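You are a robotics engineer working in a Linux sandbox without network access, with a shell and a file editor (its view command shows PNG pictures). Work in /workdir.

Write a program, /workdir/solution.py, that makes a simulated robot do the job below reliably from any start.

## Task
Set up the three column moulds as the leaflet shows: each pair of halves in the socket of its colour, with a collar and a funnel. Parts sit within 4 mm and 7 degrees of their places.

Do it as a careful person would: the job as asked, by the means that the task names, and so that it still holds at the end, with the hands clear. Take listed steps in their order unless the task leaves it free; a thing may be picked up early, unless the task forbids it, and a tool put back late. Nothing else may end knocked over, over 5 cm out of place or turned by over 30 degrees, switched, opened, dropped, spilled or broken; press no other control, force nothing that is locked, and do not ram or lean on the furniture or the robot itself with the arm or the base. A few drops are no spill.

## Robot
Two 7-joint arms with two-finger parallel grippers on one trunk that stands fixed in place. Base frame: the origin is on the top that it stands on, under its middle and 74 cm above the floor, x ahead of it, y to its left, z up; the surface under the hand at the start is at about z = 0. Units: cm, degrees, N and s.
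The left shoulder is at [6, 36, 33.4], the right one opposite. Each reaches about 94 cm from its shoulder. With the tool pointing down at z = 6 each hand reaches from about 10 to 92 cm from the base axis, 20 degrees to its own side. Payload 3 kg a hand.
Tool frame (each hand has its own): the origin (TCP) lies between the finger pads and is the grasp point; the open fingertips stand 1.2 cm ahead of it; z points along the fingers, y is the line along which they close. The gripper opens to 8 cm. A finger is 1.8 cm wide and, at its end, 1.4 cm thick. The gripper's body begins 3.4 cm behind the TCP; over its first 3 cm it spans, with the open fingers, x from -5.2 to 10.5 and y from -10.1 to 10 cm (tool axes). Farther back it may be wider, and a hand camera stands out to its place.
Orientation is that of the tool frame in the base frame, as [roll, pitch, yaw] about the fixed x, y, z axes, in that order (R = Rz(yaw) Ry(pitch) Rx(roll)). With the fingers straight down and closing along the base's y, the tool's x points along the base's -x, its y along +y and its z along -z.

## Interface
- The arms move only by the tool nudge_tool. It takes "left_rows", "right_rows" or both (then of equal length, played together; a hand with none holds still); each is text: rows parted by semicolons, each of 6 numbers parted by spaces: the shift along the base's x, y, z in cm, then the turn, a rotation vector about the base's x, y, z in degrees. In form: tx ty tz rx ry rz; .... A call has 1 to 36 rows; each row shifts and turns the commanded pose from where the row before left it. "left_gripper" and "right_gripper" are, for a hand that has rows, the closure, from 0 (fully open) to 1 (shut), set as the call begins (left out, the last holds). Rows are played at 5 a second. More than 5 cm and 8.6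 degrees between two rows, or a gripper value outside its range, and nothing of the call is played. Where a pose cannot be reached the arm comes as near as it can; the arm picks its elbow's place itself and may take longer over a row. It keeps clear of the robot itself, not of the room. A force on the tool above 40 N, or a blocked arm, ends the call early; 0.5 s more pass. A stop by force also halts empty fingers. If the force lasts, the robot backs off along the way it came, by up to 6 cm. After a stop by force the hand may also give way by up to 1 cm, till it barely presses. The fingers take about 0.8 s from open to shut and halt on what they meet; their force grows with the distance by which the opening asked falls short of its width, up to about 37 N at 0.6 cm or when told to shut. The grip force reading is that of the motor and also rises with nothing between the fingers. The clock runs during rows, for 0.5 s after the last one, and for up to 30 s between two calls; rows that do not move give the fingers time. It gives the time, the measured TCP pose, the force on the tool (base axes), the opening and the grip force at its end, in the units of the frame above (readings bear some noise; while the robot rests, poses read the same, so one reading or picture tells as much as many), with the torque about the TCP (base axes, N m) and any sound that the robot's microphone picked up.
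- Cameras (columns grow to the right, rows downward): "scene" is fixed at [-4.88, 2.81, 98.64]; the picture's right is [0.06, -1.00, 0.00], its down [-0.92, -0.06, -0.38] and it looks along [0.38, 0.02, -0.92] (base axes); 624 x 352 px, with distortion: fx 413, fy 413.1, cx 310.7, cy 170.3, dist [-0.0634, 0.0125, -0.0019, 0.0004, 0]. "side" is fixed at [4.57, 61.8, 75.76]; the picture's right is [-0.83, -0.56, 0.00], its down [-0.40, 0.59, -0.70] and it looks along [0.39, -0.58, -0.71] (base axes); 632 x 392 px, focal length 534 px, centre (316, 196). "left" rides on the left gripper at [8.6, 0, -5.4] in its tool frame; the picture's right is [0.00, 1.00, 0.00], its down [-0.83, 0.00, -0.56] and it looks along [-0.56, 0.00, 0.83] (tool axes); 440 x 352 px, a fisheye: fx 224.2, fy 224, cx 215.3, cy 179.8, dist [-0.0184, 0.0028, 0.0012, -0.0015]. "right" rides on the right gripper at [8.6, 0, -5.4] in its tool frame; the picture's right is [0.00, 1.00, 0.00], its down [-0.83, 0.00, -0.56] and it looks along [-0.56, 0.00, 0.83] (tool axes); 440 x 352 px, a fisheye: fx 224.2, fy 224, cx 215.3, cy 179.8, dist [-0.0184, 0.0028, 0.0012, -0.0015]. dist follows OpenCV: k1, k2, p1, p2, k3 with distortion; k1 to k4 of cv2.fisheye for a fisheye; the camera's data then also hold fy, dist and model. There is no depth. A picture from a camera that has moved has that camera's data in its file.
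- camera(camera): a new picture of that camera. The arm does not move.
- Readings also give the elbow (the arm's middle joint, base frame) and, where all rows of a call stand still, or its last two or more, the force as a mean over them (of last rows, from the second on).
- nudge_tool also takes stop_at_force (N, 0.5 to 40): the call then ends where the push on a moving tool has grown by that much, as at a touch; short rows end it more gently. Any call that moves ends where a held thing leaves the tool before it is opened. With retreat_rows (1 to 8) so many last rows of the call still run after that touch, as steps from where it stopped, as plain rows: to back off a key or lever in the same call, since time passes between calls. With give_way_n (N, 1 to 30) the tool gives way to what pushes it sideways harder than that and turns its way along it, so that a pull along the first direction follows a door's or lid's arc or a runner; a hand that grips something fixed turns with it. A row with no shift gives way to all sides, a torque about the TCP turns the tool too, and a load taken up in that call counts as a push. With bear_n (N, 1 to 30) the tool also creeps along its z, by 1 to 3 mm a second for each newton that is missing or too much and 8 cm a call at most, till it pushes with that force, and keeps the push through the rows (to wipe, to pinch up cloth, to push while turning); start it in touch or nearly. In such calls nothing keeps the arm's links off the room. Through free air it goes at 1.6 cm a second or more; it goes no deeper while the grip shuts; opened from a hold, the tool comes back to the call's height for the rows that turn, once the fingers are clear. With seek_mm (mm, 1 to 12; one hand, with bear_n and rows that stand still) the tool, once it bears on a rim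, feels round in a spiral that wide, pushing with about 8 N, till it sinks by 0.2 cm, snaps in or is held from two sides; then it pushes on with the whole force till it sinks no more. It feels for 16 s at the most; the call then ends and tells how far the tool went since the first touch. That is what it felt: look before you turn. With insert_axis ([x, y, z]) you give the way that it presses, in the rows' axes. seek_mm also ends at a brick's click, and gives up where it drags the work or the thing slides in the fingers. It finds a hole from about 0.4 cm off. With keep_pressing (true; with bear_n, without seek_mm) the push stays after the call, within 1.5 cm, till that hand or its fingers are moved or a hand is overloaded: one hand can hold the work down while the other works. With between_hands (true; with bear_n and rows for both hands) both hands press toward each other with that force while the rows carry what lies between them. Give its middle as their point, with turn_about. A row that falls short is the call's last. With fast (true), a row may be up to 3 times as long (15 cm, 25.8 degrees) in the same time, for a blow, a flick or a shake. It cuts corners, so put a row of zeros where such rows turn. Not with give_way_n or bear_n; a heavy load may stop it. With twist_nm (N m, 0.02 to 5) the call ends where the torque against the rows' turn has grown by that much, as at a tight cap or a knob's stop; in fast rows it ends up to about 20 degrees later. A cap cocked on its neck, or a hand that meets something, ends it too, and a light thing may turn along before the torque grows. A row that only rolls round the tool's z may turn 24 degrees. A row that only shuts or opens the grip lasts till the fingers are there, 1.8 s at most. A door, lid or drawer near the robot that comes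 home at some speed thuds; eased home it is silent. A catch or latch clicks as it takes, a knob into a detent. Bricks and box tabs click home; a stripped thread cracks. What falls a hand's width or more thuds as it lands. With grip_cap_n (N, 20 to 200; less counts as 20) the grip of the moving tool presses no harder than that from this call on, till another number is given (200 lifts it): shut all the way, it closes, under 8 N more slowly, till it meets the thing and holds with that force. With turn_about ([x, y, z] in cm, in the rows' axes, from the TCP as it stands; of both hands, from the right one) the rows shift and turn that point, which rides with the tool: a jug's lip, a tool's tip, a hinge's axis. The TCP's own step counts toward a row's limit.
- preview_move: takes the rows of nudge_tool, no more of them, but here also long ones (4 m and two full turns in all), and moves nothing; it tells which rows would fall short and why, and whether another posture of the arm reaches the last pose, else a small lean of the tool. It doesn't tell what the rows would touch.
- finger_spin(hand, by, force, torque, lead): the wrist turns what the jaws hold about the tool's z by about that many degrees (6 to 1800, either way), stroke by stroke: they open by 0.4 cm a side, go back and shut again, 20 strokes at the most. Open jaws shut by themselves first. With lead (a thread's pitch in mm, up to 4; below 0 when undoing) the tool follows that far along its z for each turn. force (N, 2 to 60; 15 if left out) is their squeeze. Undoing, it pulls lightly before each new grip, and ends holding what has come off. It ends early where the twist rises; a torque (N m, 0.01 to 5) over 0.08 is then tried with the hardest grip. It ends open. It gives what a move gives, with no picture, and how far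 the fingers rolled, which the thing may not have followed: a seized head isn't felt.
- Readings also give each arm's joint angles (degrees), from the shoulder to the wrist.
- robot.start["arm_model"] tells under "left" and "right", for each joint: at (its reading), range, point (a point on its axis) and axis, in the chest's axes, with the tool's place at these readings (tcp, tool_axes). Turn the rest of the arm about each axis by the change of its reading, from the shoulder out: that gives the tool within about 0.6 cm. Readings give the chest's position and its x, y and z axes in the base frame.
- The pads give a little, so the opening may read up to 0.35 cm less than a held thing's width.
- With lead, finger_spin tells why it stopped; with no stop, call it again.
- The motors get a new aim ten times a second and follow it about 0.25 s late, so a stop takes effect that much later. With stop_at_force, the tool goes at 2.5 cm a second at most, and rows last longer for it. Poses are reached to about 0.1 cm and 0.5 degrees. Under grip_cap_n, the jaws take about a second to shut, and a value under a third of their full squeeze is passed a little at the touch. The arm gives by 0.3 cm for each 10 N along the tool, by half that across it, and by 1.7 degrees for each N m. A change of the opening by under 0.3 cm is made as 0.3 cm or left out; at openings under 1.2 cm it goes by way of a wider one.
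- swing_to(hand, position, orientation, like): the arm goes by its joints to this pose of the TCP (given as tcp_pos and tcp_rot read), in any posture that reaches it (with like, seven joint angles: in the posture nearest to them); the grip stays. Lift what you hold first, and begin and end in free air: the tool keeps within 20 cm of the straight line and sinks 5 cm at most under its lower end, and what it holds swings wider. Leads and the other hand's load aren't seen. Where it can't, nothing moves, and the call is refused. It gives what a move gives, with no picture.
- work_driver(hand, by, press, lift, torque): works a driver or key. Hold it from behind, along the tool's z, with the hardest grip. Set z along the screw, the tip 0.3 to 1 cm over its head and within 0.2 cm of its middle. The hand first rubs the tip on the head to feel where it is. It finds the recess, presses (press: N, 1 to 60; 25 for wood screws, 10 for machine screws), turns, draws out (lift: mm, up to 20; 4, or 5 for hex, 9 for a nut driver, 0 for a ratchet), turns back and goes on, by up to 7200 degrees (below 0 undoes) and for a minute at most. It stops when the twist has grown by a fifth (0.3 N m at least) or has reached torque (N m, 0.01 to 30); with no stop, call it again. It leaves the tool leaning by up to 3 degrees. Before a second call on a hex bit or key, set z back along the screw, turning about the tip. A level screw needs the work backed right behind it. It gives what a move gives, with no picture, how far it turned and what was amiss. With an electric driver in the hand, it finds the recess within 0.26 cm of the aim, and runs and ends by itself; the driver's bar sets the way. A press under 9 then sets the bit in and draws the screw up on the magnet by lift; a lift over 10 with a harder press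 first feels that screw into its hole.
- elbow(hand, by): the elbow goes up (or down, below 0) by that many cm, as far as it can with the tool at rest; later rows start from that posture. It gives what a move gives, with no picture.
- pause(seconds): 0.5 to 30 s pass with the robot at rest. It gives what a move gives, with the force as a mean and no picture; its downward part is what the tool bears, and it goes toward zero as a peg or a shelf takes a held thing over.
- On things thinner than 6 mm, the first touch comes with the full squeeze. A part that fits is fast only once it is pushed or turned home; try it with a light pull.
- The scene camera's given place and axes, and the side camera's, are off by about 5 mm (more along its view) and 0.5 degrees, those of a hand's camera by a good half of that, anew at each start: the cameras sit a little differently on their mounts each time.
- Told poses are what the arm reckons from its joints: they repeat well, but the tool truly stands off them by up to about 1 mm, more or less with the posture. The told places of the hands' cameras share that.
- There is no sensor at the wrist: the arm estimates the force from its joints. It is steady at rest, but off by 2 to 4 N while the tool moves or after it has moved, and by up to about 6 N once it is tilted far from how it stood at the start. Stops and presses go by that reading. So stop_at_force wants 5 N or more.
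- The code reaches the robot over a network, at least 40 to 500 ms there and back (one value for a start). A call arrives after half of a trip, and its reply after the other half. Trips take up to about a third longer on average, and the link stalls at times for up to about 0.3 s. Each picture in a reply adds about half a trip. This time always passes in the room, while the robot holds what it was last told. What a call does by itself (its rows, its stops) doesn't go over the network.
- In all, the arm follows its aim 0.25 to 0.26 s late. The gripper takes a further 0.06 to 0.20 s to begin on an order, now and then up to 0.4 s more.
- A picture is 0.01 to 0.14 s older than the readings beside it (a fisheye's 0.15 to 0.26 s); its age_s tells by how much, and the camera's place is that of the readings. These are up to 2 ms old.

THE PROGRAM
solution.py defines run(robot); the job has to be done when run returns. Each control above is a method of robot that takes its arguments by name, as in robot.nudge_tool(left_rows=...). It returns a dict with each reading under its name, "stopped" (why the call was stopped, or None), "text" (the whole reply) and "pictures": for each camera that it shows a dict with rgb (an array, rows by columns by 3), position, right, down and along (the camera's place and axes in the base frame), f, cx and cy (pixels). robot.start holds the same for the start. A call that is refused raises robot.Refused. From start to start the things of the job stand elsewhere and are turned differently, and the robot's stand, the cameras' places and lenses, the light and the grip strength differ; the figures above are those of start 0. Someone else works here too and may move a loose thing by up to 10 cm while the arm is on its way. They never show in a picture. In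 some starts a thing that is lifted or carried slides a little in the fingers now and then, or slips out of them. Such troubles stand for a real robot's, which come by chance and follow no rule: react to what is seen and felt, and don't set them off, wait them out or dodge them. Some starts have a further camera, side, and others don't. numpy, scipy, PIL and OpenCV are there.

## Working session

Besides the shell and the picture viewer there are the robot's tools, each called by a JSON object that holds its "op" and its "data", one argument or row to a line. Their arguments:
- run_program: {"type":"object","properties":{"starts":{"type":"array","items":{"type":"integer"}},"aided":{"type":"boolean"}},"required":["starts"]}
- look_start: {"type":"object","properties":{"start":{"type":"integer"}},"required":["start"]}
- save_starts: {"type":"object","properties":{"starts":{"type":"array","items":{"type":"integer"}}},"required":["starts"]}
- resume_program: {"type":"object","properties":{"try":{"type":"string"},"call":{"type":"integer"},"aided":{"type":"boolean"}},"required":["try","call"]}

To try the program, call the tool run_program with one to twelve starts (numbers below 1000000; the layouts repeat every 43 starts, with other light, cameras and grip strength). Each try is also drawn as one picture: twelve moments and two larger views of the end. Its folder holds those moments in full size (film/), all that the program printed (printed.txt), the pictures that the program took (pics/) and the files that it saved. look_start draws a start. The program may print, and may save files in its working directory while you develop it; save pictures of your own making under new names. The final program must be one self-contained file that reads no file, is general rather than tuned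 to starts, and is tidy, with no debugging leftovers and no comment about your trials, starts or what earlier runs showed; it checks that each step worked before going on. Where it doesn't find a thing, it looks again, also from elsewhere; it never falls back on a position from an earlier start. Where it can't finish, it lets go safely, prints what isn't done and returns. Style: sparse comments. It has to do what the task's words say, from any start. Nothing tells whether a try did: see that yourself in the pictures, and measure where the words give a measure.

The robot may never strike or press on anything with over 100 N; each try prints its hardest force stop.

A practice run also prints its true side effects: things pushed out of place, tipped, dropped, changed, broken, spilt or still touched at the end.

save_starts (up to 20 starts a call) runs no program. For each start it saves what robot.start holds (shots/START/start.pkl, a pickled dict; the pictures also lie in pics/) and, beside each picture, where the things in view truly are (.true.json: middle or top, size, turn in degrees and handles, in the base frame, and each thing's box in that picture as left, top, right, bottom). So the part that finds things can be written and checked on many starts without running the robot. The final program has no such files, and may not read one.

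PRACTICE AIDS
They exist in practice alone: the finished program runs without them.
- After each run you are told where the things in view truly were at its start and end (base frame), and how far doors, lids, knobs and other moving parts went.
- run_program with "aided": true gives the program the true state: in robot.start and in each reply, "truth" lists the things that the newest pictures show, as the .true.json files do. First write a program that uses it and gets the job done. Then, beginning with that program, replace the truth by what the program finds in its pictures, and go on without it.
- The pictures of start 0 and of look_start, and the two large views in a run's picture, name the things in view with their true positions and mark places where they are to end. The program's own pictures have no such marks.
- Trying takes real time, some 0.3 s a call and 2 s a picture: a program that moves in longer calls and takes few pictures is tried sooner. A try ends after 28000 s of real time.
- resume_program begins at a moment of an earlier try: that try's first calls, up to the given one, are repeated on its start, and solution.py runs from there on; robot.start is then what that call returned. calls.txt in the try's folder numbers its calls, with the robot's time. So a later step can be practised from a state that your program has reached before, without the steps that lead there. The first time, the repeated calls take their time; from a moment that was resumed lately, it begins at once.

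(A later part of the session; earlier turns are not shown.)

```bash
cd /workdir; cat src/e_body.py src/f_shapes.py src/g_view.py src/h_fit.py
```

```text
# ---------------------------------------------------------------- moving

class Body:
    """The robot's controls, in terms of poses and postures."""

    def __init__(self, robot):
        self.robot, self.state = robot, robot.start
        self.rng = np.random.default_rng(0)

    def tool(self, hand):
        T = pose(self.state[hand + "_tcp_pos"])
        T[:3, :3] = Rotation.from_euler("xyz", self.state[hand + "_tcp_rot"], degrees=True).as_matrix()
        return T

    def joints(self, hand):
        return np.array(self.state[hand + "_joint angles"], float)

    def opening(self, hand):
        return self.state[hand + "_finger_gap"]

    def rows(self, hand, targets, step):
        path = [self.tool(hand)]
        for target in targets:
            path += line(path[-1], target, step)
        return [" ".join(f"{v:.4f}" for v in np.r_[difference(a, b)]) for a, b in itertools.pairwise(path)]

    def play(self, hand, rows, **options):
        """Plays the rows; tells why they were cut short, or None."""
        for first in range(0, len(rows), 36):
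            self.state = self.robot.nudge_tool(**{hand + "_rows": ";".join(rows[first:first + 36])}, **options)
            if self.state["stopped"]:
                return self.state["stopped"]
        return None

    def arrived(self, hand, target, within=0.6):
        distance, angle = apart(self.tool(hand), target)
        return distance < within and angle < 3

    def move(self, hand, *targets, step=2.5):
        stopped = self.play(hand, self.rows(hand, targets, step))
        if stopped or not self.arrived(hand, targets[-1]):
            raise Setback(f"the {hand} hand did not get there: {stopped or 'it fell short'}")

    def feel(self, hand, *targets, step=0.15, force=6):
        """Moves slowly, till a touch; tells whether there was one."""
        return bool(self.play(hand, self.rows(hand, targets, step), stop_at_force=force))

    def grip(self, hand, opening, **options):
        self.play(hand, ["0 0 0 0 0 0"] * 3, **{hand + "_gripper": float(np.clip(1 - opening / 8, 0, 1))}, **options)

    def picture(self, hand):
        self.state = self.robot.pause(seconds=0.5)
        return self.robot.camera(camera=hand)["pictures"][hand]

    def hop(self, hand, q):
        T = tool_at(hand, q)
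        angles = Rotation.from_matrix(T[:3, :3]).as_euler("xyz", degrees=True)
        try:
            self.state = self.robot.swing_to(hand=hand, position=T[:3, 3].tolist(), orientation=angles.tolist(),
                                             like=q.tolist())
        except self.robot.Refused:
            self.move(hand, *tool_at(hand, np.linspace(self.joints(hand), q, 9)[1:]))
        if self.state["stopped"]:
            raise Setback(f"the {hand} arm was stopped: {self.state['stopped']}")

    def swing(self, hand, goal, space, load=(), retries=3):
        """Goes to the posture goal by short joint moves; plans anew if the arm takes another posture on the way."""
        routes = (space.route(self.joints(hand), goal, load, self.rng) for _ in range(3))
        route = next((route for route in routes if route), None)
        if route is None:
            raise Setback(f"no clear way for the {hand} arm")
        hops = [q for a, b in itertools.pairwise([self.joints(hand)] + route)
                for q in np.linspace(a, b, int(np.abs((b - a) * JOINT_WEIGHT).max() / 45) + 2)[1:]]
        for q in hops[:-1]:
            self.hop(hand, q)
            if retries and np.abs(balls(hand, q) - balls(hand, self.joints(hand))).max() > 8:
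                return self.swing(hand, goal, space, load, retries - 1)
        self.hop(hand, goal)

# ---------------------------------------------------------------- what the things look like

# Sample points along the edges, with their directions and the normals of the two faces that meet there.
Edges = namedtuple("Edges", "points tangents first second")
Mesh = namedtuple("Mesh", "quads edges skin skin_normals radius")


def ring(outline, z):
    return np.c_[outline, np.full(len(outline), z)]


def rectangle(x, y, at=(0, 0)):
    return np.array([(-x, -y), (x, -y), (x, y), (-x, y)]) + at


def loft(rings, spacing):
    """Quads between anticlockwise rings that run up the outside, and samples of their edges."""
    V = np.array(rings, float)
    W = np.roll(V, -1, 1)
    quads = np.stack([V[:-1], W[:-1], W[1:], V[1:]], 2)
    N = unit(np.cross(W[1:] - V[:-1], V[1:] - W[:-1]))
    samples = []
    for edges in ((V[1:-1], W[1:-1], N[:-1], N[1:]), (V[:-1], V[1:], np.roll(N, 1, 1), N)):
        for a, b, first, second in zip(*(e.reshape(-1, 3) for e in edges)):
            length = np.linalg.norm(b - a)
            count = max(round(length / spacing), 1)
            if length > 0.15 and first @ second < 0.9995:
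                samples += [(a + (b - a) * (i + 0.5) / count, unit(b - a), first, second) for i in range(count)]
    return quads.reshape(-1, 4, 3), N.reshape(-1, 3), np.array(samples)


def marking(outline, z, spacing):
    """The edges of something that shows on a level face."""
    samples = loft([ring(outline, z - 0.1), ring(outline, z), ring(outline * 0 + outline.mean(0), z)], spacing)[2]
    samples[:, 2] = 0
    return np.zeros((0, 4, 3)), np.zeros((0, 3)), samples


def mesh(*pieces):
    """Joins the pieces, and spreads points evenly over their skin."""
    quads, normals, samples = map(np.concatenate, zip(*pieces))
    area = np.cumsum(np.linalg.norm(np.cross(quads[:, 2] - quads[:, 0], quads[:, 3] - quads[:, 1]), axis=1))
    faces = np.searchsorted(area, np.linspace(0, area[-1], 402)[1:-1])
    u, v = np.random.default_rng(0).uniform(0.15, 0.85, (2, len(faces), 1))
    a, b, c, d = np.swapaxes(quads[faces], 0, 1)
    skin = (a + u * (b - a)) * (1 - v) + (d + u * (c - d)) * v
    return Mesh(quads, Edges(*np.swapaxes(samples, 0, 1)), skin, normals[faces], np.linalg.norm(quads, axis=-1).max())


def block(x, y, low, high, spacing):
    return loft([ring(rectangle(0, 0), low), ring(rectangle(x, y), low), ring(rectangle(x, y), high),
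                 ring(rectangle(0, 0), high)], spacing)


def half_mesh(groove):
    def section(x, back, front=None):
        face = np.array([(-x, 0), *groove, (x, 0)]) - (0, 0.9)
        rear = np.c_[face[::-1, 0], np.full(len(face), back)]
        if front is not None:
            face[:, 1] = front
        return np.vstack([face, rear])

    body, neck, seam = section(2.2, 0.9), section(2, 0.7), section(1.9, 0.62, 0.62)
    return mesh(loft([ring(seam, -5.5), ring(body, -5.5), ring(body, 3.7), ring(neck, 3.7), ring(neck, 5.5),
                      ring(seam, 5.5)], 0.4))


def circle(radius, angles):
    return radius * np.c_[np.cos(np.radians(angles)), np.sin(np.radians(angles))]


def collar_mesh():
    profile = ((0, 0), (0, -0.8), (0.41, -0.8), (0.41, 0.8), (0, 0.8), (0, 0))
    return mesh(loft([ring(rectangle(2.12 + out, 1.72 + out), z) for out, z in profile], 0.35))


FUNNEL_PROFILE = ((0.8, -1.02), (0.5, -2.25), (0.68, -2.25), (0.87, -1), (1.39, -1), (2.28, 0.6), (2.35, 2.25),
                  (2.15, 2.25), (2.15, 0.75), (0.66, -1), (0.8, -1.02))


def funnel_mesh():
    return mesh(loft([ring(circle(r, np.arange(0, 360, 15)), z) for r, z in FUNNEL_PROFILE], 0.4))


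def stand_mesh():
    marks = [rectangle(2.425, 2.025, (x, 0)) for x in SOCKET_X.values()]
    marks += [rectangle(2.2, 0.55, (x, y)) for x in SOCKET_X.values() for y in (-3.65, 3.65)]
    return mesh(block(13, 5, 0, STAND_TOP, 0.8), *(marking(outline, STAND_TOP, 0.8) for outline in marks))


def leaflet_mesh():
    quads, normals, samples = block(21, 0.05, 0, 30, 2)
    R = LEAFLET_FACE[:3, :3].T
    samples = samples @ R
    samples[:, 0] += LEAFLET_FACE[:3, 3]
    return mesh((apply(LEAFLET_FACE, quads), normals @ R, samples))


MESHES = {
    ("half", "green"): half_mesh(circle(1.04, np.linspace(180, 0, 9))),
    ("half", "yellow"): half_mesh([(-1.12, 0), (-0.56, 0.96), (0.56, 0.96), (1.12, 0)]),
    ("half", "purple"): half_mesh([(-1.38, 0), (0, 1.38), (1.38, 0)]),
    ("collar", None): collar_mesh(), ("funnel", None): funnel_mesh(), ("stand", None): stand_mesh(),
    ("rack", None): mesh(block(7.5, 8.5, 0, 2.8, 0.8)), ("tray", None): mesh(block(7.5, 10, 0, 1.6, 0.8)),
    ("leaflet", None): leaflet_mesh(),
}
CUBE = mesh(block(1, 1, -1, 1, 9))


def mesh_heights(part, T):
    heights = apply(T, MESHES[part.kind, part.colour].quads)[..., 2]
    return heights.min(), heights.max()

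# ---------------------------------------------------------------- pictures

def sample(image, pixels):
    """The image at these places, interpolated."""
    flat = pixels.reshape(-1, 2).astype(np.float32)
    padded = np.resize(flat, (len(flat) // 1000 + 1, 1000, 2)) if len(flat) else np.zeros((1, 1, 2), np.float32)
    values = cv2.remap(image, padded, None, cv2.INTER_LINEAR)
    return values.reshape((-1,) + image.shape[2:])[:len(flat)].reshape(pixels.shape[:-1] + image.shape[2:])


def ramp(value, low, high):
    return np.clip((value - low) / (high - low), 0, 1)


def colour_classes(rgb, table_pixels):
    """How much each pixel looks like each material, from 0 to 1."""
    rgb = cv2.GaussianBlur(rgb, (0, 0), 0.6)
    some = rgb[::4, ::4].reshape(-1, 3)
    grey = np.median(some[(some.min(1) > 0.72 * some.max(1)) & (some.min(1) > 0.15)], 0)
    R, G, B = np.moveaxis(rgb * (grey.mean() / grey), 2, 0)
    a, b = (R - G) / (R + G + B + 0.05), (R / 2 + G / 2 - B) / (R + G + B + 0.05)
    value, overexposed = np.max([R, G, B], 0), ramp(rgb[..., 0], 0.92, 0.96)
    plain = sample(np.dstack([value, np.hypot(a, b)]), table_pixels)
    plain = plain[plain[:, 1] < 0.05, 0]
    value = value / (np.median(plain) if len(plain) > 30 else grey.mean())
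    classes = {
        "green": ramp(-a, 0.03, 0.08) * ramp(b, 0, 0.04),
        "yellow": ramp(b - 1.85 * a, 0.027, 0.06) * np.maximum(ramp(a, 0, 0.03), overexposed) * ramp(b, 0.09, 0.13),
        "purple": ramp(a - 0.6 * b, 0.025, 0.06) * ramp(b, 0.06, 0.02) * ramp(a, 0, 0.015),
        "funnel": ramp(a - 0.6 * b, 0.05, 0.1) * ramp(a, 0.11, 0.18)}
    uncoloured = 1 - np.max(list(classes.values()), 0)
    greyish = np.maximum(uncoloured, ramp(value, 0.4, 0.3) * 0.7)
    classes["dark"] = ramp(value, 0.9, 0.5) * greyish
    classes["collar"] = ramp(value, 1.05, 0.75) * greyish
    classes["wood"] = ramp(b, 0.06, 0.1) * ramp(a, 0.015, 0.035) * ramp(value, 0.5, 0.7) * uncoloured
    classes["white"] = ramp(value, 1.12, 1.3) * ramp(np.hypot(a, b), 0.08, 0.05)
    classes["table"] = ramp(np.hypot(a, b), 0.08, 0.055) * ramp(value, 0.45, 0.6) * ramp(value, 1.45, 1.3)
    return {name: image.astype(np.float32) for name, image in classes.items()}


class Eye:
    """Where a hand's camera sits in the tool frame."""

    def __init__(self, picture, tool):
        told = pose(picture["position"])
        told[:3, :3] = Rotation.from_matrix(np.array([picture[a] for a in ("right", "down", "along")]).T).as_matrix()
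        self.T = np.linalg.solve(tool, told)


class View:
    def __init__(self, picture, eye, tool, opening):
        self.eye, self.tool = eye, tool
        self.focal, self.centre = np.array([picture["f"], picture["fy"]]), np.array([picture["cx"], picture["cy"]])
        self.distortion = np.r_[picture["dist"][::-1], 1]
        self.rgb = picture["rgb"].astype(np.float32) / 255
        self.size = np.array(self.rgb.shape[1::-1])
        gripper = placed(tool, finger_boxes(opening) + [box(3.2, 10.2, (-13, -3.4))])
        self.gripper = np.concatenate([apply(frame, CUBE.quads * (half + 0.03)) for frame, half in gripper])
        table = self.project(np.mgrid[12:42:2, -44:45:2, 0:1].reshape(3, -1).T)
        self.likeness = colour_classes(self.rgb, table[self.shows(table)])

    @property
    def camera(self):
        return self.tool @ self.eye.T

    def cover(self, part):
        """Counts a held part as a piece of the gripper."""
        self.gripper = np.concatenate([self.gripper, apply(part.T, MESHES[part.kind, part.colour].quads)])

    def project(self, points):
        camera = self.camera
        local = (points - camera[:3, 3]) @ camera[:3, :3]
        r = np.hypot(local[..., 0], local[..., 1]) + 1e-9
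        angle = np.arctan2(r, local[..., 2]).clip(0, 1.3)
        return local[..., :2] * (angle * np.polyval(self.distortion, angle ** 2) / r)[..., None] * self.focal + self.centre

    def shows(self, pixels, border=4):
        inside = ((pixels > border) & (pixels < self.size - 1 - border)).all(-1)
        return inside & (np.linalg.norm(pixels - self.centre, axis=-1) < self.focal[0] - border)

    def hidden(self, points, things):
        """Which of the points lie behind the gripper or behind a face of the things."""
        origin = self.camera[:3, 3]
        rays = points - origin
        lengths = np.linalg.norm(rays, axis=1)
        rays = rays / lengths[:, None]
        groups = [self.gripper]
        for thing in things:
            shape, to = MESHES[thing.kind, thing.colour], thing.T[:3, 3] - origin
            if (np.linalg.norm(np.cross(rays, to), axis=1) < shape.radius).any():
                groups.append(apply(thing.T, shape.quads))
        Q = np.concatenate(groups) - origin
        N = np.cross(Q[:, 2] - Q[:, 0], Q[:, 3] - Q[:, 1])
        offset = (N * Q[:, 0]).sum(1)
        Q, N, offset = (a[offset < -1e-6] for a in (Q, N, offset))
        sides = np.cross(np.roll(Q, -1, 1), Q)
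        i, j = np.nonzero((rays @ sides[:, 0].T >= -1e-9) & (rays @ sides[:, 2].T >= -1e-9))
        hit = (np.einsum("nk,nsk->ns", rays[i], sides[j][:, 1::2]) >= -1e-9).all(1)
        i, j = i[hit], j[hit]
        depth = offset[j] / np.minimum((rays[i] * N[j]).sum(1), -1e-12)
        return np.bincount(i, depth < lengths[i] - 0.12, len(points)) > 0


def facing(edges, origins):
    """For cameras at origins (thing's axes): which edge points are on the outline, and which on a crease."""
    first, second = (origins @ N.T - (edges.points * N).sum(1) for N in (edges.first, edges.second))
    flat = ~edges.first.any(1)
    outline = ((first > 0) != (second > 0)) & ~flat
    crease = ((first > 0) | flat) & (second > 0) & ((edges.first * edges.second).sum(1) < 0.88)
    return outline, crease


Trace = namedtuple("Trace", "points pixels normals outline weight")


def trace(view, thing, things):
    """The edge points of the thing that the view shows, with their normals in the picture, pointing outward."""
    edges = MESHES[thing.kind, thing.colour].edges
    outline, crease = facing(edges, np.linalg.solve(thing.T, view.camera[:, 3])[:3])
    points = apply(thing.T, edges.points)
    pixels = view.project(points)
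    keep = np.flatnonzero((outline | crease) & view.shows(pixels))
    keep = keep[~view.hidden(points[keep], [thing] + [t for t in things if t is not thing])]
    along, out = (view.project(points[keep] + 0.01 * v[keep] @ thing.T[:3, :3].T) - pixels[keep]
                  for v in (edges.tangents, edges.first + edges.second))
    normals = unit(along)[:, ::-1] * (1, -1)
    normals *= np.where((normals * out).sum(1) < 0, -1, 1)[:, None]
    weight = np.minimum(np.linalg.norm(along, axis=1) * 20, 1)
    return Trace(edges.points[keep], pixels[keep], normals, outline[keep], weight)

# ---------------------------------------------------------------- fitting shapes to pictures

FREE, RESTING, UPRIGHT = (1, 1, 1, 15, 15, 15), (1, 1, 0.02, 0.15, 0.15, 4), (1, 1, 0.01, 0.01, 0.01, 4)


def find_edges(view, thing, seen, radius):
    """How far along each normal the picture's edge lies, and how much to trust it."""
    steps = np.arange(-radius - 2.5, radius + 2.6, 0.5)
    across = seen.pixels[:, None] + steps[:, None] * seen.normals[:, None]
    beside = (seen.normals[:, ::-1] * (1, -1))[:, None]
    profile = sample(view.rgb, np.stack([across - beside, across, across + beside])).mean(0)
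    slope = np.linalg.norm(profile[:, 5:-1] - profile[:, 1:-5] + profile[:, 4:-2] - profile[:, 2:-4], axis=2)
    before, peak, after = slope[:, :-2], slope[:, 1:-1], slope[:, 2:]
    trust = np.clip((peak - 0.035) / 0.1, 0, 1) * (peak >= before) * (peak > after)
    if thing.kind in EXTENT:
        likeness = sample(view.likeness[thing.colour or thing.kind], across)
        trust *= np.maximum(likeness[:, :-8], likeness[:, 2:-6]).clip(0.7 * bool(thing.seat))
    best = (trust * peak ** 0.5 * np.exp(-(steps[4:-4] / (radius + 0.5)) ** 2)).argmax(1)
    before, peak, after, trust = (a[np.arange(len(best)), best] for a in (before, peak, after, trust))
    return steps[4:-4][best] + 0.25 * np.clip((before - after) / np.minimum(before - 2 * peak + after, -1e-9), -1, 1), trust


def fit(thing, views, others, spread, radii=(4, 2.5, 1.5, 1.5), axes=np.eye(3), eye=None):
    """Moves the thing, and the eye if one is given, so that its edges lie on those in the views.

    spread: how far off its pose may be, as three shifts and three turns along the axes.
    """
    start, eye_start = thing.T, eye.T if eye else None
    basis = np.kron(np.eye(2), axes)
    prior = np.zeros((12, 12))
    prior[:6, :6] = basis @ np.diag(np.power(spread, -2.0)) @ basis.T
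    prior[6:, 6:] = np.eye(6) * (4 if eye else 1e9)
    for radius in radii if views else ():
        rows, misses, weights = [], [], []
        for view in views:
            seen = trace(view, thing, others)
            miss, trust = find_edges(view, thing, seen, radius)
            points = apply(thing.T, seen.points)
            pull = ((view.project(points[:, None] + 0.01 * np.eye(3)) - seen.pixels[:, None]) @ seen.normals[..., None])[..., 0] * 100
            turn = [np.radians(np.cross(points - T[:3, 3], pull)) for T in (thing.T, view.camera)]
            rows.append(np.c_[pull, turn[0], -pull @ view.tool[:3, :3], -turn[1] @ view.tool[:3, :3]])
            misses.append(miss)
            weights.append(trust * seen.weight * np.where(seen.outline | (thing.kind == "stand"), 1, 0.5))
        J, miss, weight = map(np.concatenate, (rows, misses, weights))
        drift = np.concatenate([*difference(start, thing.T), *(difference(eye_start, eye.T) if eye else [np.zeros(6)])])
        step = np.zeros(12)
        for scale in radius * np.array([1, 0.6, 0.4, 0.3]):
            w = weight / (1 + ((miss - J @ step) / scale) ** 2) ** 2 / max(radius / 2, 1) ** 2
            step = np.linalg.solve(J.T @ (J * w[:, None]) + prior, J.T @ (w * miss) - prior @ drift)
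        thing.T = displaced(thing.T, step[:3], step[3:6])
        if eye:
            eye.T = displaced(eye.T, step[6:9], step[9:])


def agreement(thing, views, others):
    """The share of the thing's edges that the views bear out, and how many edge points that rests on."""
    hits, total = 0, 1e-6
    for view in views:
        seen = trace(view, thing, others)
        miss, trust = find_edges(view, thing, seen, 1.5)
        weight = seen.weight * np.where(seen.outline | (thing.kind == "stand"), 1, 0.4)
        hits, total = hits + weight @ (trust * np.exp(-(miss / 1.1) ** 2)), total + weight.sum()
    return hits / (total + 5), total


def presence(part, views, others):
    """The share of the part's skin that shows in its colour, deep shade counting less; 0.5 if none of it shows."""
    shape, hits, total = MESHES[part.kind, part.colour], 2, 4
    points, normals = apply(part.T, shape.skin), shape.skin_normals @ part.T[:3, :3].T
    for view in views:
        shown = points[((unit(view.camera[:3, 3] - points) * normals).sum(1) > 0.25) & view.shows(view.project(points))]
        shown = shown[~view.hidden(shown, [part] + [t for t in others if t is not part])]
        own, dark = (sample(view.likeness[name], view.project(shown)) for name in (part.colour or part.kind, "dark"))
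        hits, total = hits + own.sum(), total + np.maximum(own, 1 - 0.7 * dark).sum()
    return hits / total


def calibrate(eye, stand, views, others, rng):
    """Finds how a camera really sits, from its views of the stand from far and near; gives their agreement."""
    told, seen, results = eye.T, stand.T, []
    for attempt in range(80):
        doubt = min(attempt, 1)
        eye.T = displaced(told, rng.normal(0, 0.4 * doubt, 3))
        stand.T = displaced(seen, rng.normal(0, 0.5 * doubt, 3) * (1, 1, 0))
        for radii in ((10, 8, 6, 4), (4, 3, 2, 1.5, 1.5)):
            fit(stand, views, others, UPRIGHT, radii, eye=eye)
        results.append((agreement(stand, views, others)[0], eye.T, stand.T))
        if results[-1][0] > 0.82:
            break
    score, eye.T, stand.T = max(results, key=lambda result: result[0])
    return score
```

```bash
cd /workdir; cat src/i_search.py src/j_world.py
```

```text
# ---------------------------------------------------------------- searching the table

CELL = 0.4
GRID_LOW, GRID_SIZE = np.array([4, -58, 0.2]), (170, 290, 42)
PART_COUNT = {("half", "green"): 2, ("half", "yellow"): 2, ("half", "purple"): 2, ("collar", None): 3, ("funnel", None): 3}
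HOLDERS = {"half": ("rack", "stand"), "collar": (), "funnel": ("tray", "half")}
REST_HEIGHTS = {"half": {"table": 5.5, "rack": 6.3, "stand": SEAT_HEIGHT["half"]},
                "collar": {"table": 0.8, "tray": 2.4, "stand": SEAT_HEIGHT["collar"]},
                "funnel": {"table": 2.25, "tray": 2.6, "stand": SEAT_HEIGHT["funnel"]}}


def evidence(views, names):
    """For each material, how surely the views together put it in each cell of the space over the table."""
    cells = np.indices(GRID_SIZE, np.float32).reshape(3, -1).T * CELL + GRID_LOW.astype(np.float32)
    sums, weights = np.zeros((2, len(names), len(cells)), np.float32)
    for view in views:
        free = np.ones(view.rgb.shape[:2], np.float32)
        for quad in view.project(view.gripper):
            cv2.fillConvexPoly(free, np.rint(quad).astype(np.int32), 0)
        free = cv2.erode(free, np.ones((9, 9)))
        coloured = np.max([view.likeness[name] for name in COLOURS + ("funnel",)], 0)
        distance = np.linalg.norm(cells - view.camera[:3, 3].astype(np.float32), axis=1)
        for near in np.array_split(np.flatnonzero(distance < 58), 20):
            pixels = view.project(cells[near])
            shown = view.shows(pixels)
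            near, (column, row) = near[shown], np.rint(pixels[shown]).astype(int).T
            weight = free[row, column] * (30 / np.maximum(distance[near], 25)) ** 2
            for k, name in enumerate(names):
                own = view.likeness[name][row, column]
                sums[k, near] += weight * own
                weights[k, near] += weight * (1 - 0.6 * np.maximum(coloured[row, column] - own, 0))
    return {name: (total / (weight + 0.15)) ** 2 for name, total, weight in zip(names, sums, weights)}


def cell_offsets(points):
    return np.rint(points / CELL).astype(np.int32) @ np.array([GRID_SIZE[1] * GRID_SIZE[2], GRID_SIZE[2], 1], np.int32)


def cell_places(index):
    return np.stack(np.unravel_index(index, GRID_SIZE), -1) * CELL + GRID_LOW


def summed(volume, offsets, anchors):
    return sum(volume.take(offset + anchors, mode="clip") for offset in offsets)


def around(x, y, z):
    return np.vstack([grid((-x, x), np.linspace(-y, y, 7)[1:-1], z), grid(np.linspace(-x, x, 7)[1:-1], (-y, y), z)])


# Rack and tray look the same from both ends, and the leaflet faces the robot.
FIXTURE_YAWS = {"stand": (0, 360), "rack": (0, 180), "tray": (0, 180), "leaflet": (-130, -48)}
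# Where a fixture shows which material: (material, weight, points).
SIGNS = {
    "stand": [(colour, 1, grid(x + np.array([-1.4, 0, 1.4]), (-3.65, 3.65), 3.3)) for colour, x in SOCKET_X.items()]
             + [("white", 1, grid((-12, -4.25, 4.25, 12), (-4, -2, 0, 2, 4), 3.3)), ("white", -1, around(14.2, 6.2, 3.3))],
    "rack": [("wood", 1, around(6.7, 7.7, 2.6)), ("wood", 0.5, grid((-4, 0, 4), (-2.8, 2.8), 2.6)),
             ("wood", -1, around(8.5, 9.5, 2.6))],
    "tray": [("wood", 1, around(6.8, 9.3, 1.4)), ("wood", 0.5, grid(0, (-7, -3.3, 0, 3.3, 7), 1.4)),
             ("wood", -1, around(8.5, 11, 1.4))],
    "leaflet": [("white", 1, apply(LEAFLET_FACE, grid(np.linspace(-20, 20, 15), 0, (0.9, 6, 12)))),
                ("white", 1, apply(LEAFLET_FACE, grid((-20, 20), 0, np.arange(1, 13, 2)))),
                ("white", -1, apply(LEAFLET_FACE, grid((-22.5, 22.5), 0, np.arange(1, 9, 2)))),
                ("white", -1, grid(np.linspace(-20, 20, 15), -11, 0.2))],
}


def sign_score(thing, views):
    """How well the views show the fixture's materials where they belong."""
    score = 0
    for name, weight, points in SIGNS[thing.kind]:
        pixels = [view.project(apply(thing.T, points)) for view in views]
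        values = [sample(view.likeness[name], at[view.shows(at)]) for view, at in zip(views, pixels)]
        score += weight * np.concatenate(values + [[0]]).mean()
    return score


def find_fixture(kind, found, views, others):
    """The fixture, where it agrees best with the views."""
    anchors = cell_offsets(grid(np.arange(0, GRID_SIZE[0], 2), np.arange(0, GRID_SIZE[1], 2), 0) * CELL)
    turns = spin("z", np.arange(*FIXTURE_YAWS[kind], 4))
    scores = np.zeros((len(turns), len(anchors)), np.float32)
    for name, weight, points in SIGNS[kind]:
        for score, offsets in zip(scores, cell_offsets(apply(turns, points) - (0, 0, GRID_LOW[2]))):
            score += weight * summed(found[name], offsets, anchors) / len(points)
    places = cell_places(anchors) * (1, 1, 0)
    scores[:, point_gap(places, solids_of(t for t in others if t.kind not in EXTENT)) < 3] = -9
    starts = []
    for turn, anchor in zip(*np.unravel_index(np.argsort(-scores, axis=None)[:300], scores.shape)):
        T = pose(places[anchor]) @ turns[turn]
        if len(starts) < 5 and all(np.dot(apart(T, other), (1, 0.1)) > 3 for other in starts):
            starts.append(T)
    tried = [Thing(kind, None, T) for T in starts]
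    for thing in tried:
        fit(thing, views, others, UPRIGHT, (8, 6, 4, 3, 2))
        thing.score = agreement(thing, views, others)[0]
    return max(tried, key=lambda thing: thing.score + sign_score(thing, views))


def orientations(step, most, rolls):
    """Poses whose z axes lean by up to most degrees, about step apart, each with these rolls."""
    leans = [spin("z", a) @ spin("y", lean) for lean in np.arange(0, most + 1, step)
             for a in np.linspace(0, 360, max(round(360 / step * np.sin(np.radians(lean))), 1), endpoint=False)]
    return (np.array(leans)[:, None] @ spin("z", np.asarray(rolls, float))).reshape(-1, 4, 4)


# The search poses of a part, points in its material (the first is the anchor) and points just outside it.
Probe = namedtuple("Probe", "turns inside outside twins")
PROBES = {
    "half": Probe(orientations(11.25, 90, np.arange(0, 180, 15)),
                  np.vstack([[(0, 0, 0)], grid((-1.7, 1.7), 0, (5.1, -5.1, 2)), grid((-1.7, 1.7), (-0.5, 0.5), (-3, 0, 4.8))]),
                  np.vstack([grid((-2.9, 2.9), 0, (-4, 0, 3, 5)), grid((-1.3, 1.3), (-1.6, 1.6), (-4, 0, 3, 5)),
                             grid((-1.5, 0, 1.5), 0, (-6.3, 6.3))]),
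                  pose(turn=[(0, 0, 0), (0, 0, 180), (180, 0, 0), (0, 180, 0)])),
    "collar": Probe(orientations(15, 90, np.arange(0, 360, 10)),
                    np.vstack([[(0, 1.92, 0.4)], grid((-2.3, 2.3), (-1.9, 1.9), 0.4), [(0, -1.92, 0.4)],
                               around(2.32, 1.92, (-0.4, 0.5))]),
                    np.vstack([around(3.3, 2.9, 0.6), around(2.3, 1.9, 1.8)[::2], around(1, 0.6, 0.8)[::5]]), np.eye(4)[None]),
    "funnel": Probe(orientations(15, 180, [0]),
                    np.vstack([[(0, 0, 0)], ring(circle(2.1, np.r_[0:360:90]), 1.9), [(0, 0, -1.9), (0, 0, -1.2)],
                               ring(circle(2.1, np.r_[45:360:90]), 1.9), ring(circle(1.1, np.r_[0:360:90]), -0.3)]),
                    np.vstack([ring(circle(r, np.r_[0:360:45]), z) for r, z in ((3.1, 1.8), (2.3, -0.8), (1.5, -2), (2, 3))]),
                    np.eye(4)[None]),
}


def likely_poses(kind, found, vague, count):
    """Distinct poses in which a part fills the cells found for its material and leaves those round it empty."""
    turns, inside, outside, twins = PROBES[kind]
    contrast = found - uniform_filter(found.reshape(GRID_SIZE), (15, 15, 1)).ravel()
    anchors = np.flatnonzero(contrast > 0.15)
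    anchors = anchors[np.argsort(-contrast[anchors])[:8000]].astype(np.int32)
    within, without = (cell_offsets(apply(turns, points - inside[0])) for points in (inside, outside))
    filled = np.maximum(found, vague)
    rough = np.zeros((len(turns), len(anchors)), np.float32)
    for row, ins, outs in zip(rough, within[:, :7], without[:, ::len(outside) // 5]):
        row += summed(filled, ins, anchors) - summed(found, outs, anchors)
    turn, anchor = np.nonzero(rough > max(1, np.percentile(rough[::5, ::3], 96) if rough.size else 0))
    anchor = anchors[anchor]
    score = (summed(filled, (column[turn] for column in within.T), anchor) / len(inside)
             - summed(found, (column[turn] for column in without.T), anchor) / len(outside)
             + 0.1 * (turns[turn, 2, 2] > 0.999))
    order = np.argsort(-score)[:60000]
    poses = pose(cell_places(anchor[order])) @ turns[turn[order]] @ pose(-inside[0])
    poses = poses[(poses[:, 2, :3] @ inside.T).min(1) + poses[:, 2, 3] > -0.2]
    chosen, nearby = [], np.zeros(len(poses))
    while len(poses) and len(chosen) * len(twins) < count:
        best = poses[0].copy()
        chosen.append(best)
        distance = np.linalg.norm(poses[:, :3, 3] - best[:3, 3], axis=1)
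        alike = np.einsum("nij,ij->nj", poses[:, :3, :3], best[:3, :3])
        alike = alike[:, 2] > 0.85 if kind == "funnel" else np.abs(alike).min(1) > 0.93
        nearby += distance < 2.5
        keep = ~(alike & (distance < 1.1)) & (nearby * len(twins) < 10)
        poses, nearby = poses[keep], nearby[keep]
    return [T @ twin for T in chosen for twin in twins]


def best_views(views, point, count, within=np.inf):
    def distance(view):
        return np.linalg.norm(view.camera[:3, 3] - point)

    shown = [view for view in views if view.shows(view.project(point), 14) and not view.hidden(point[None], [])[0]]
    return sorted((view for view in shown if distance(view) < within), key=distance)[:count]


def overlap(first, second):
    return box_gap(first.solids(), second.solids()) < -0.35 and apart(first.T, second.T)[0] < 8


def cells_in(boxes):
    filled = np.zeros(GRID_SIZE, bool)
    for frame, half in boxes:
        corners = (apply(frame, CORNERS * half) - GRID_LOW) / CELL
        low, high = np.clip([corners.min(0), corners.max(0) + 1], 0, GRID_SIZE).astype(int)
        places = (np.moveaxis(np.indices(high - low), 0, -1) + low) * CELL + GRID_LOW
        filled[tuple(map(slice, low, high))] |= point_gap(places, [(frame, half)]) == 0
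    return filled.ravel()


def best_fit(part, starts, views, others, radii=(4, 3, 2, 1.5), spread=FREE, axes=np.eye(3)):
    """Fits the part from each start and keeps the best; in doubt, the upright or the first."""
    results = []
    firm = [TABLE] + solids_of(t for t in others if t.kind not in (*EXTENT, *HOLDERS[part.kind]))
    for part.T in starts:
        fit(part, views, others, spread, radii, axes)
        score = agreement(part, views, others)[0] - (box_gap(part.solids(), firm) < -0.6)
        results.append((score + 0.05 * (part.T[2, 2] > 0.98) + 0.02 * (not results), score, part.T))
    _, part.score, part.T = max(results, key=lambda result: result[0])


def polish(part, views, others):
    """Tries the part's look-alike poses, and poses a little way off, for a better fit."""
    best_fit(part, part.T @ PROBES[part.kind].twins, views, others)
    nudges = np.vstack([np.eye(3), -np.eye(3)])
    for _ in range(3):
        before = part.score
        starts = [*displaced(part.T, 0.5 * nudges), *displaced(part.T, (0, 0, 0), 14 * nudges)]
        best_fit(part, [part.T] + starts, views, others)
        if part.score < before + 0.02:
            break


def settle(part, views, others, *earlier):
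    """Sets the part level on what it stands on, if the views bear that out about as well as its free pose."""
    levels, results = REST_HEIGHTS[part.kind], [(part.score - 0.12, part.score, part.T)]
    starts = [(T, 0.8) for T in (part.T, *earlier)]
    if part.kind == "half" and part.T[2, 2] < 0:
        starts += [(part.T @ other_way_up, 1.5) for other_way_up in PROBES["half"].twins[2:]]
    for T, most in starts:
        under = [t.kind for t in others if t.kind in levels and point_gap(T[:3, 3] * (1, 1, 0), t.solids()) < 0.05]
        drop = T[2, 3] - levels[(under + ["table"])[0]]
        if lean_of(T) < 11 and abs(drop) < most:
            part.T = raised(levelled(T), -drop)
            fit(part, views, others, RESTING, (6, 4, 2.5, 1.5, 1.5))
            score = agreement(part, views, others)[0]
            results.append((score - 0.05 * (part.kind == "half" and T[2, 2] < 0), score, part.T))
    _, part.score, part.T = max(results, key=lambda result: result[0])


def find_parts(kind, colour, wanted, found, views, others):
    """The likeliest further parts of one sort, the surest first."""
    def apart_from_all(part):
        return not any(overlap(part, other) for other in parts + others if other.kind in EXTENT)

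    vague = np.float32(0.4) * cells_in(solids_of(t for t in others if t.kind in HOLDERS[kind]))
    found = found * ~cells_in(solids_of(others) + FEET)
    tried, parts = [], []
    for T in likely_poses(kind, found, vague, 20 * wanted + 30):
        near = best_views(views, T[:3, 3], 4)
        if len(near) > 1:
            tried.append(Thing(kind, colour, T))
            best_fit(tried[-1], [T], near, others, (4, 3, 2))
    for part in sorted(tried, key=lambda part: -part.score):
        if len(parts) <= wanted and part.score > 0.2 and apart_from_all(part):
            near = best_views(views, part.T[:3, 3], 5)
            polish(part, near, others + parts)
            settle(part, near, others + parts)
            afloat = box_gap(part.solids(), [TABLE] + solids_of(others + parts)) > 0.6
            part.score -= 0.15 * afloat + max(0.75 - presence(part, near, others + parts), 0)
            if apart_from_all(part):
                parts.append(part)
    return sorted(parts, key=lambda part: -part.score)

# ---------------------------------------------------------------- what is known of the table

STEPS = [(kind, colour) for kind in ("half", "collar", "funnel") for colour in COLOURS]
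FIXTURES = ("stand", "leaflet", "tray", "rack")
# The agreement from which a thing counts as found, and from which a part's pose needs no second guess.
SURE = {"half": 0.42, "collar": 0.55, "funnel": 0.43, **dict.fromkeys(FIXTURES, 0.35)}
WELL_FITTED = {"half": 0.52, "collar": 0.66, "funnel": 0.62}
UNKNOWN_HEIGHT, HALF_HEIGHT = 27, 12.2
# Parts are put no farther to either side than this, to keep them off the table's edges.
WORK_WIDTH = 34


class World:
    def __init__(self):
        self.things, self.held, self.hints, self.overview, self.farthest = [], None, [], [], 0

    def one(self, kind):
        return next((thing for thing in self.things if thing.kind == kind), None)

    def loose(self):
        return [thing for thing in self.things if thing.kind in EXTENT and not thing.seat]

    def seated(self, kind, colour):
        return [thing for thing in self.things if thing.kind == kind and thing.seat == colour]

    def undone(self):
        return [step for step in STEPS if len(self.seated(*step)) < 1 + (step[0] == "half")]

    def steps_for(self, part):
        return [(kind, colour) for kind, colour in self.undone() if kind == part.kind and part.colour in (None, colour)]

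    def foreseen(self, step):
        """The table as it will be when the step's turn comes."""
        earlier, later = self.undone()[:self.undone().index(step)], copy.copy(self)
        used = [part for part in self.loose() if set(self.steps_for(part)) <= set(earlier)]
        later.things = [thing for thing in self.things if thing not in used]
        for kind, colour in earlier if self.one("stand") else ():
            for T in seats(kind, colour, self.one("stand"))[:1 + (kind == "half")]:
                later.things.append(Thing(kind, colour if kind == "half" else None, T, colour))
        return later

    def missing(self):
        known = Counter((thing.kind, thing.colour) for thing in self.things + [self.held] if thing)
        return Counter({**{(kind, None): 1 for kind in FIXTURES}, **PART_COUNT}) - known

    def wall(self):
        """The nearest that the wall can be: some way behind the leaflet, and behind every part that was seen."""
        usual = self.one("leaflet").T[0, 3] + 12 if self.one("leaflet") else 62
        return box((max(usual, self.farthest + 1), 100), 90, (0, 150))

    def solids(self, *but):
        return [TABLE, self.wall()] + solids_of(thing for thing in self.things if thing not in but)

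    def tall(self):
        return [self.wall()] + solids_of(thing for thing in self.things if thing.kind == "leaflet")

    def top(self, but=None):
        if not self.one("leaflet"):
            return UNKNOWN_HEIGHT
        tops = [height_range(t.solids())[1] for t in self.things if t is not but and t.kind != "leaflet"]
        return max(tops + [HALF_HEIGHT if self.missing() else STAND_TOP])

    def work_space(self, hand):
        standing = [(t.T, np.array(EXTENT[t.kind])) for t in self.things
                    if t.kind in EXTENT and height_range(t.solids())[1] > 5.5]
        return Space(hand, PARK, self.tall() + standing, 5)

    def hover(self, tool, part, T):
        """The height to which the tool must rise till the hand and a part that it holds at T clear all else."""
        low, high = height_range(placed(T, SOLIDS[part.kind]))
        lowest = height_range(placed(tool, HAND_BODY + finger_boxes(8)))[0] - 1
        return tool[2, 3] + max(self.top(part) - min(low, lowest), high - lowest) + 2.7

    def judge(self, part):
        """Notes the column, if any, on which the part is in its place."""
        self.farthest = max(self.farthest, apply(part.T, MESHES[part.kind, part.colour].skin)[:, 0].max())
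        part.seat = None
        for colour in ([part.colour] if part.colour else COLOURS) if self.one("stand") else ():
            distance, angle = apart(np.array(seats(part.kind, colour, self.one("stand"))), part.T)
            if part.kind == "funnel":
                angle = np.degrees(np.arccos(part.T[2, 2].clip(-1, 1)))
            if ((distance < 0.36) & (angle < 5)).any():
                part.seat = colour

    def shift_seated(self, before):
        for part in self.things:
            if part.seat:
                part.T = self.one("stand").T @ np.linalg.solve(before, part.T)

    def follow(self, thing, views):
        """Fits the thing anew; tells whether the views, as far as they show its place, still show it there."""
        others, before = self.things, thing.T
        if thing.kind in EXTENT:
            best_fit(thing, [before], views, others, (5, 3.5, 2.5, 1.5, 1.5))
            settle(thing, views, others, before)
            if thing.score < WELL_FITTED[thing.kind]:
                kept, thing.T = (thing.score, thing.T), before
                polish(thing, views, others)
                settle(thing, views, others)
                if thing.score < kept[0] + 0.08:
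                    thing.score, thing.T = kept
        elif agreement(thing, views, others)[1] < 45:
            return True
        else:
            fit(thing, views, others, UPRIGHT, (6, 4, 3, 2, 1.5))
            thing.score = agreement(thing, views, others)[0]
        if thing.score < SURE[thing.kind] - 0.1:
            thing.T = before
            if thing.kind in FIXTURES or agreement(thing, views, others)[1] > 45 or presence(thing, views, others) < 0.65:
                return False
        if thing.kind == "stand":
            self.shift_seated(before)
        elif thing.kind in EXTENT:
            self.judge(thing)
        return True

    def track(self, part, views):
        """Corrects a seated part's pose a little; tells whether the views, as far as they show it, agree."""
        before = part.T
        fit(part, views, self.things, (0.1, 0.1, 0.01, 0.15, 0.15, 0.3))
        if agreement(part, views, self.things)[0] < 0.25 or apart(before, part.T)[0] > 0.4:
            part.T = before
        return presence(part, views, self.things) > 0.3

    def covered(self, part):
        above = {"half": "collar", "collar": "funnel"}.get(part.kind)
        return bool(part.seat and self.seated(above, part.seat))

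    def displaced_things(self, view):
        """The things that the view ought to show well, and does not show where they were."""
        def gone(thing):
            if thing.kind in EXTENT:
                return not self.covered(thing) and presence(thing, [view], self.things) < 0.2
            copy, others = Thing(thing.kind, None, thing.T), [other for other in self.things if other is not thing]
            fit(copy, [view], others, (0.1, 0.1, 0.05, 0.5, 0.5, 1))
            score, count = agreement(copy, [view], others)
            return count > 45 and score < 0.15

        return [t for t in self.things if np.linalg.norm(t.T[:3, 3] - view.camera[:3, 3]) < 36 and gone(t)]

    def review(self, views, fixtures):
        """Drops the fixtures, or else the parts, that the views do not bear out."""
        for thing in [t for t in self.things[::-1] if (t.kind in FIXTURES) == fixtures]:
            near = best_views(views, thing.T[:3, 3], 5, 48)
            if len(near) > 1 and not self.covered(thing) and agreement(thing, near, self.things)[1] > 60:
                steady = thing.seat and self.track(thing, near) and agreement(thing, near, self.things)[0] > SURE[thing.kind]
                if not steady and not self.follow(thing, near):
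                    self.things.remove(thing)

    def find_fixtures(self, views, kinds):
        kinds = [kind for kind in kinds if not self.one(kind)]
        found = evidence(views, COLOURS + ("white", "wood")) if kinds else None
        for kind in kinds:
            fixture = find_fixture(kind, found, views, self.things)
            if fixture.score > SURE[kind]:
                self.things.append(fixture)

    def update(self, views):
        """Checks what is known against the views, and searches them for what is missing."""
        stand = self.one("stand")
        self.review(views, True)
        self.find_fixtures(views, FIXTURES)
        if stand and self.one("stand") not in (stand, None):
            self.shift_seated(stand.T)
        self.review(views, False)
        self.hints = []
        sorts = {sort: count for sort, count in self.missing().items() if sort[0] in EXTENT}
        materials = [colour or {"collar": "dark"}.get(kind, kind) for kind, colour in sorts]
        found = evidence(views, materials) if sorts else None
        for ((kind, colour), count), material in zip(sorts.items(), materials):
            for part in find_parts(kind, colour, count, found[material], views, self.things)[:count]:
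                plain = part.T[2, 2] > 0.98 or len(best_views(views, part.T[:3, 3], 2, 29)) == 2
                if part.score > (SURE if plain else WELL_FITTED)[kind]:
                    self.judge(part)
                    self.things.append(part)
                else:
                    self.hints.append(part.T[:2, 3])

    def free_spots(self, near):
        """Places on the bare table with room round them, the handiest first."""
        spots = grid(np.arange(16, 45, 2), np.arange(-WORK_WIDTH, WORK_WIDTH + 1, 2), 0)
        room = point_gap(spots, solids_of(self.things) + FEET + FINGER_ZONES)
        cost = np.linalg.norm(spots - near * (1, 1, 0), axis=1) / 12 + np.maximum(11 - room, 0) / 1.5
        cost += np.linalg.norm(spots - (30, 0, 0), axis=1) / 12
        patch, chosen = grid(np.arange(-4, 5), np.arange(-4, 5), 0), []
        for spot in spots[[i for i in np.argsort(cost) if room[i] > 4]]:
            if len(chosen) < 8 and all(np.linalg.norm(spot - other) > 6 + len(chosen) for other in chosen):
                views = best_views(self.overview, spot, 5)
                if any(sample(v.likeness["table"], v.project(spot + patch)).mean() > 0.93 for v in views):
                    chosen.append(spot)
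        return chosen
```

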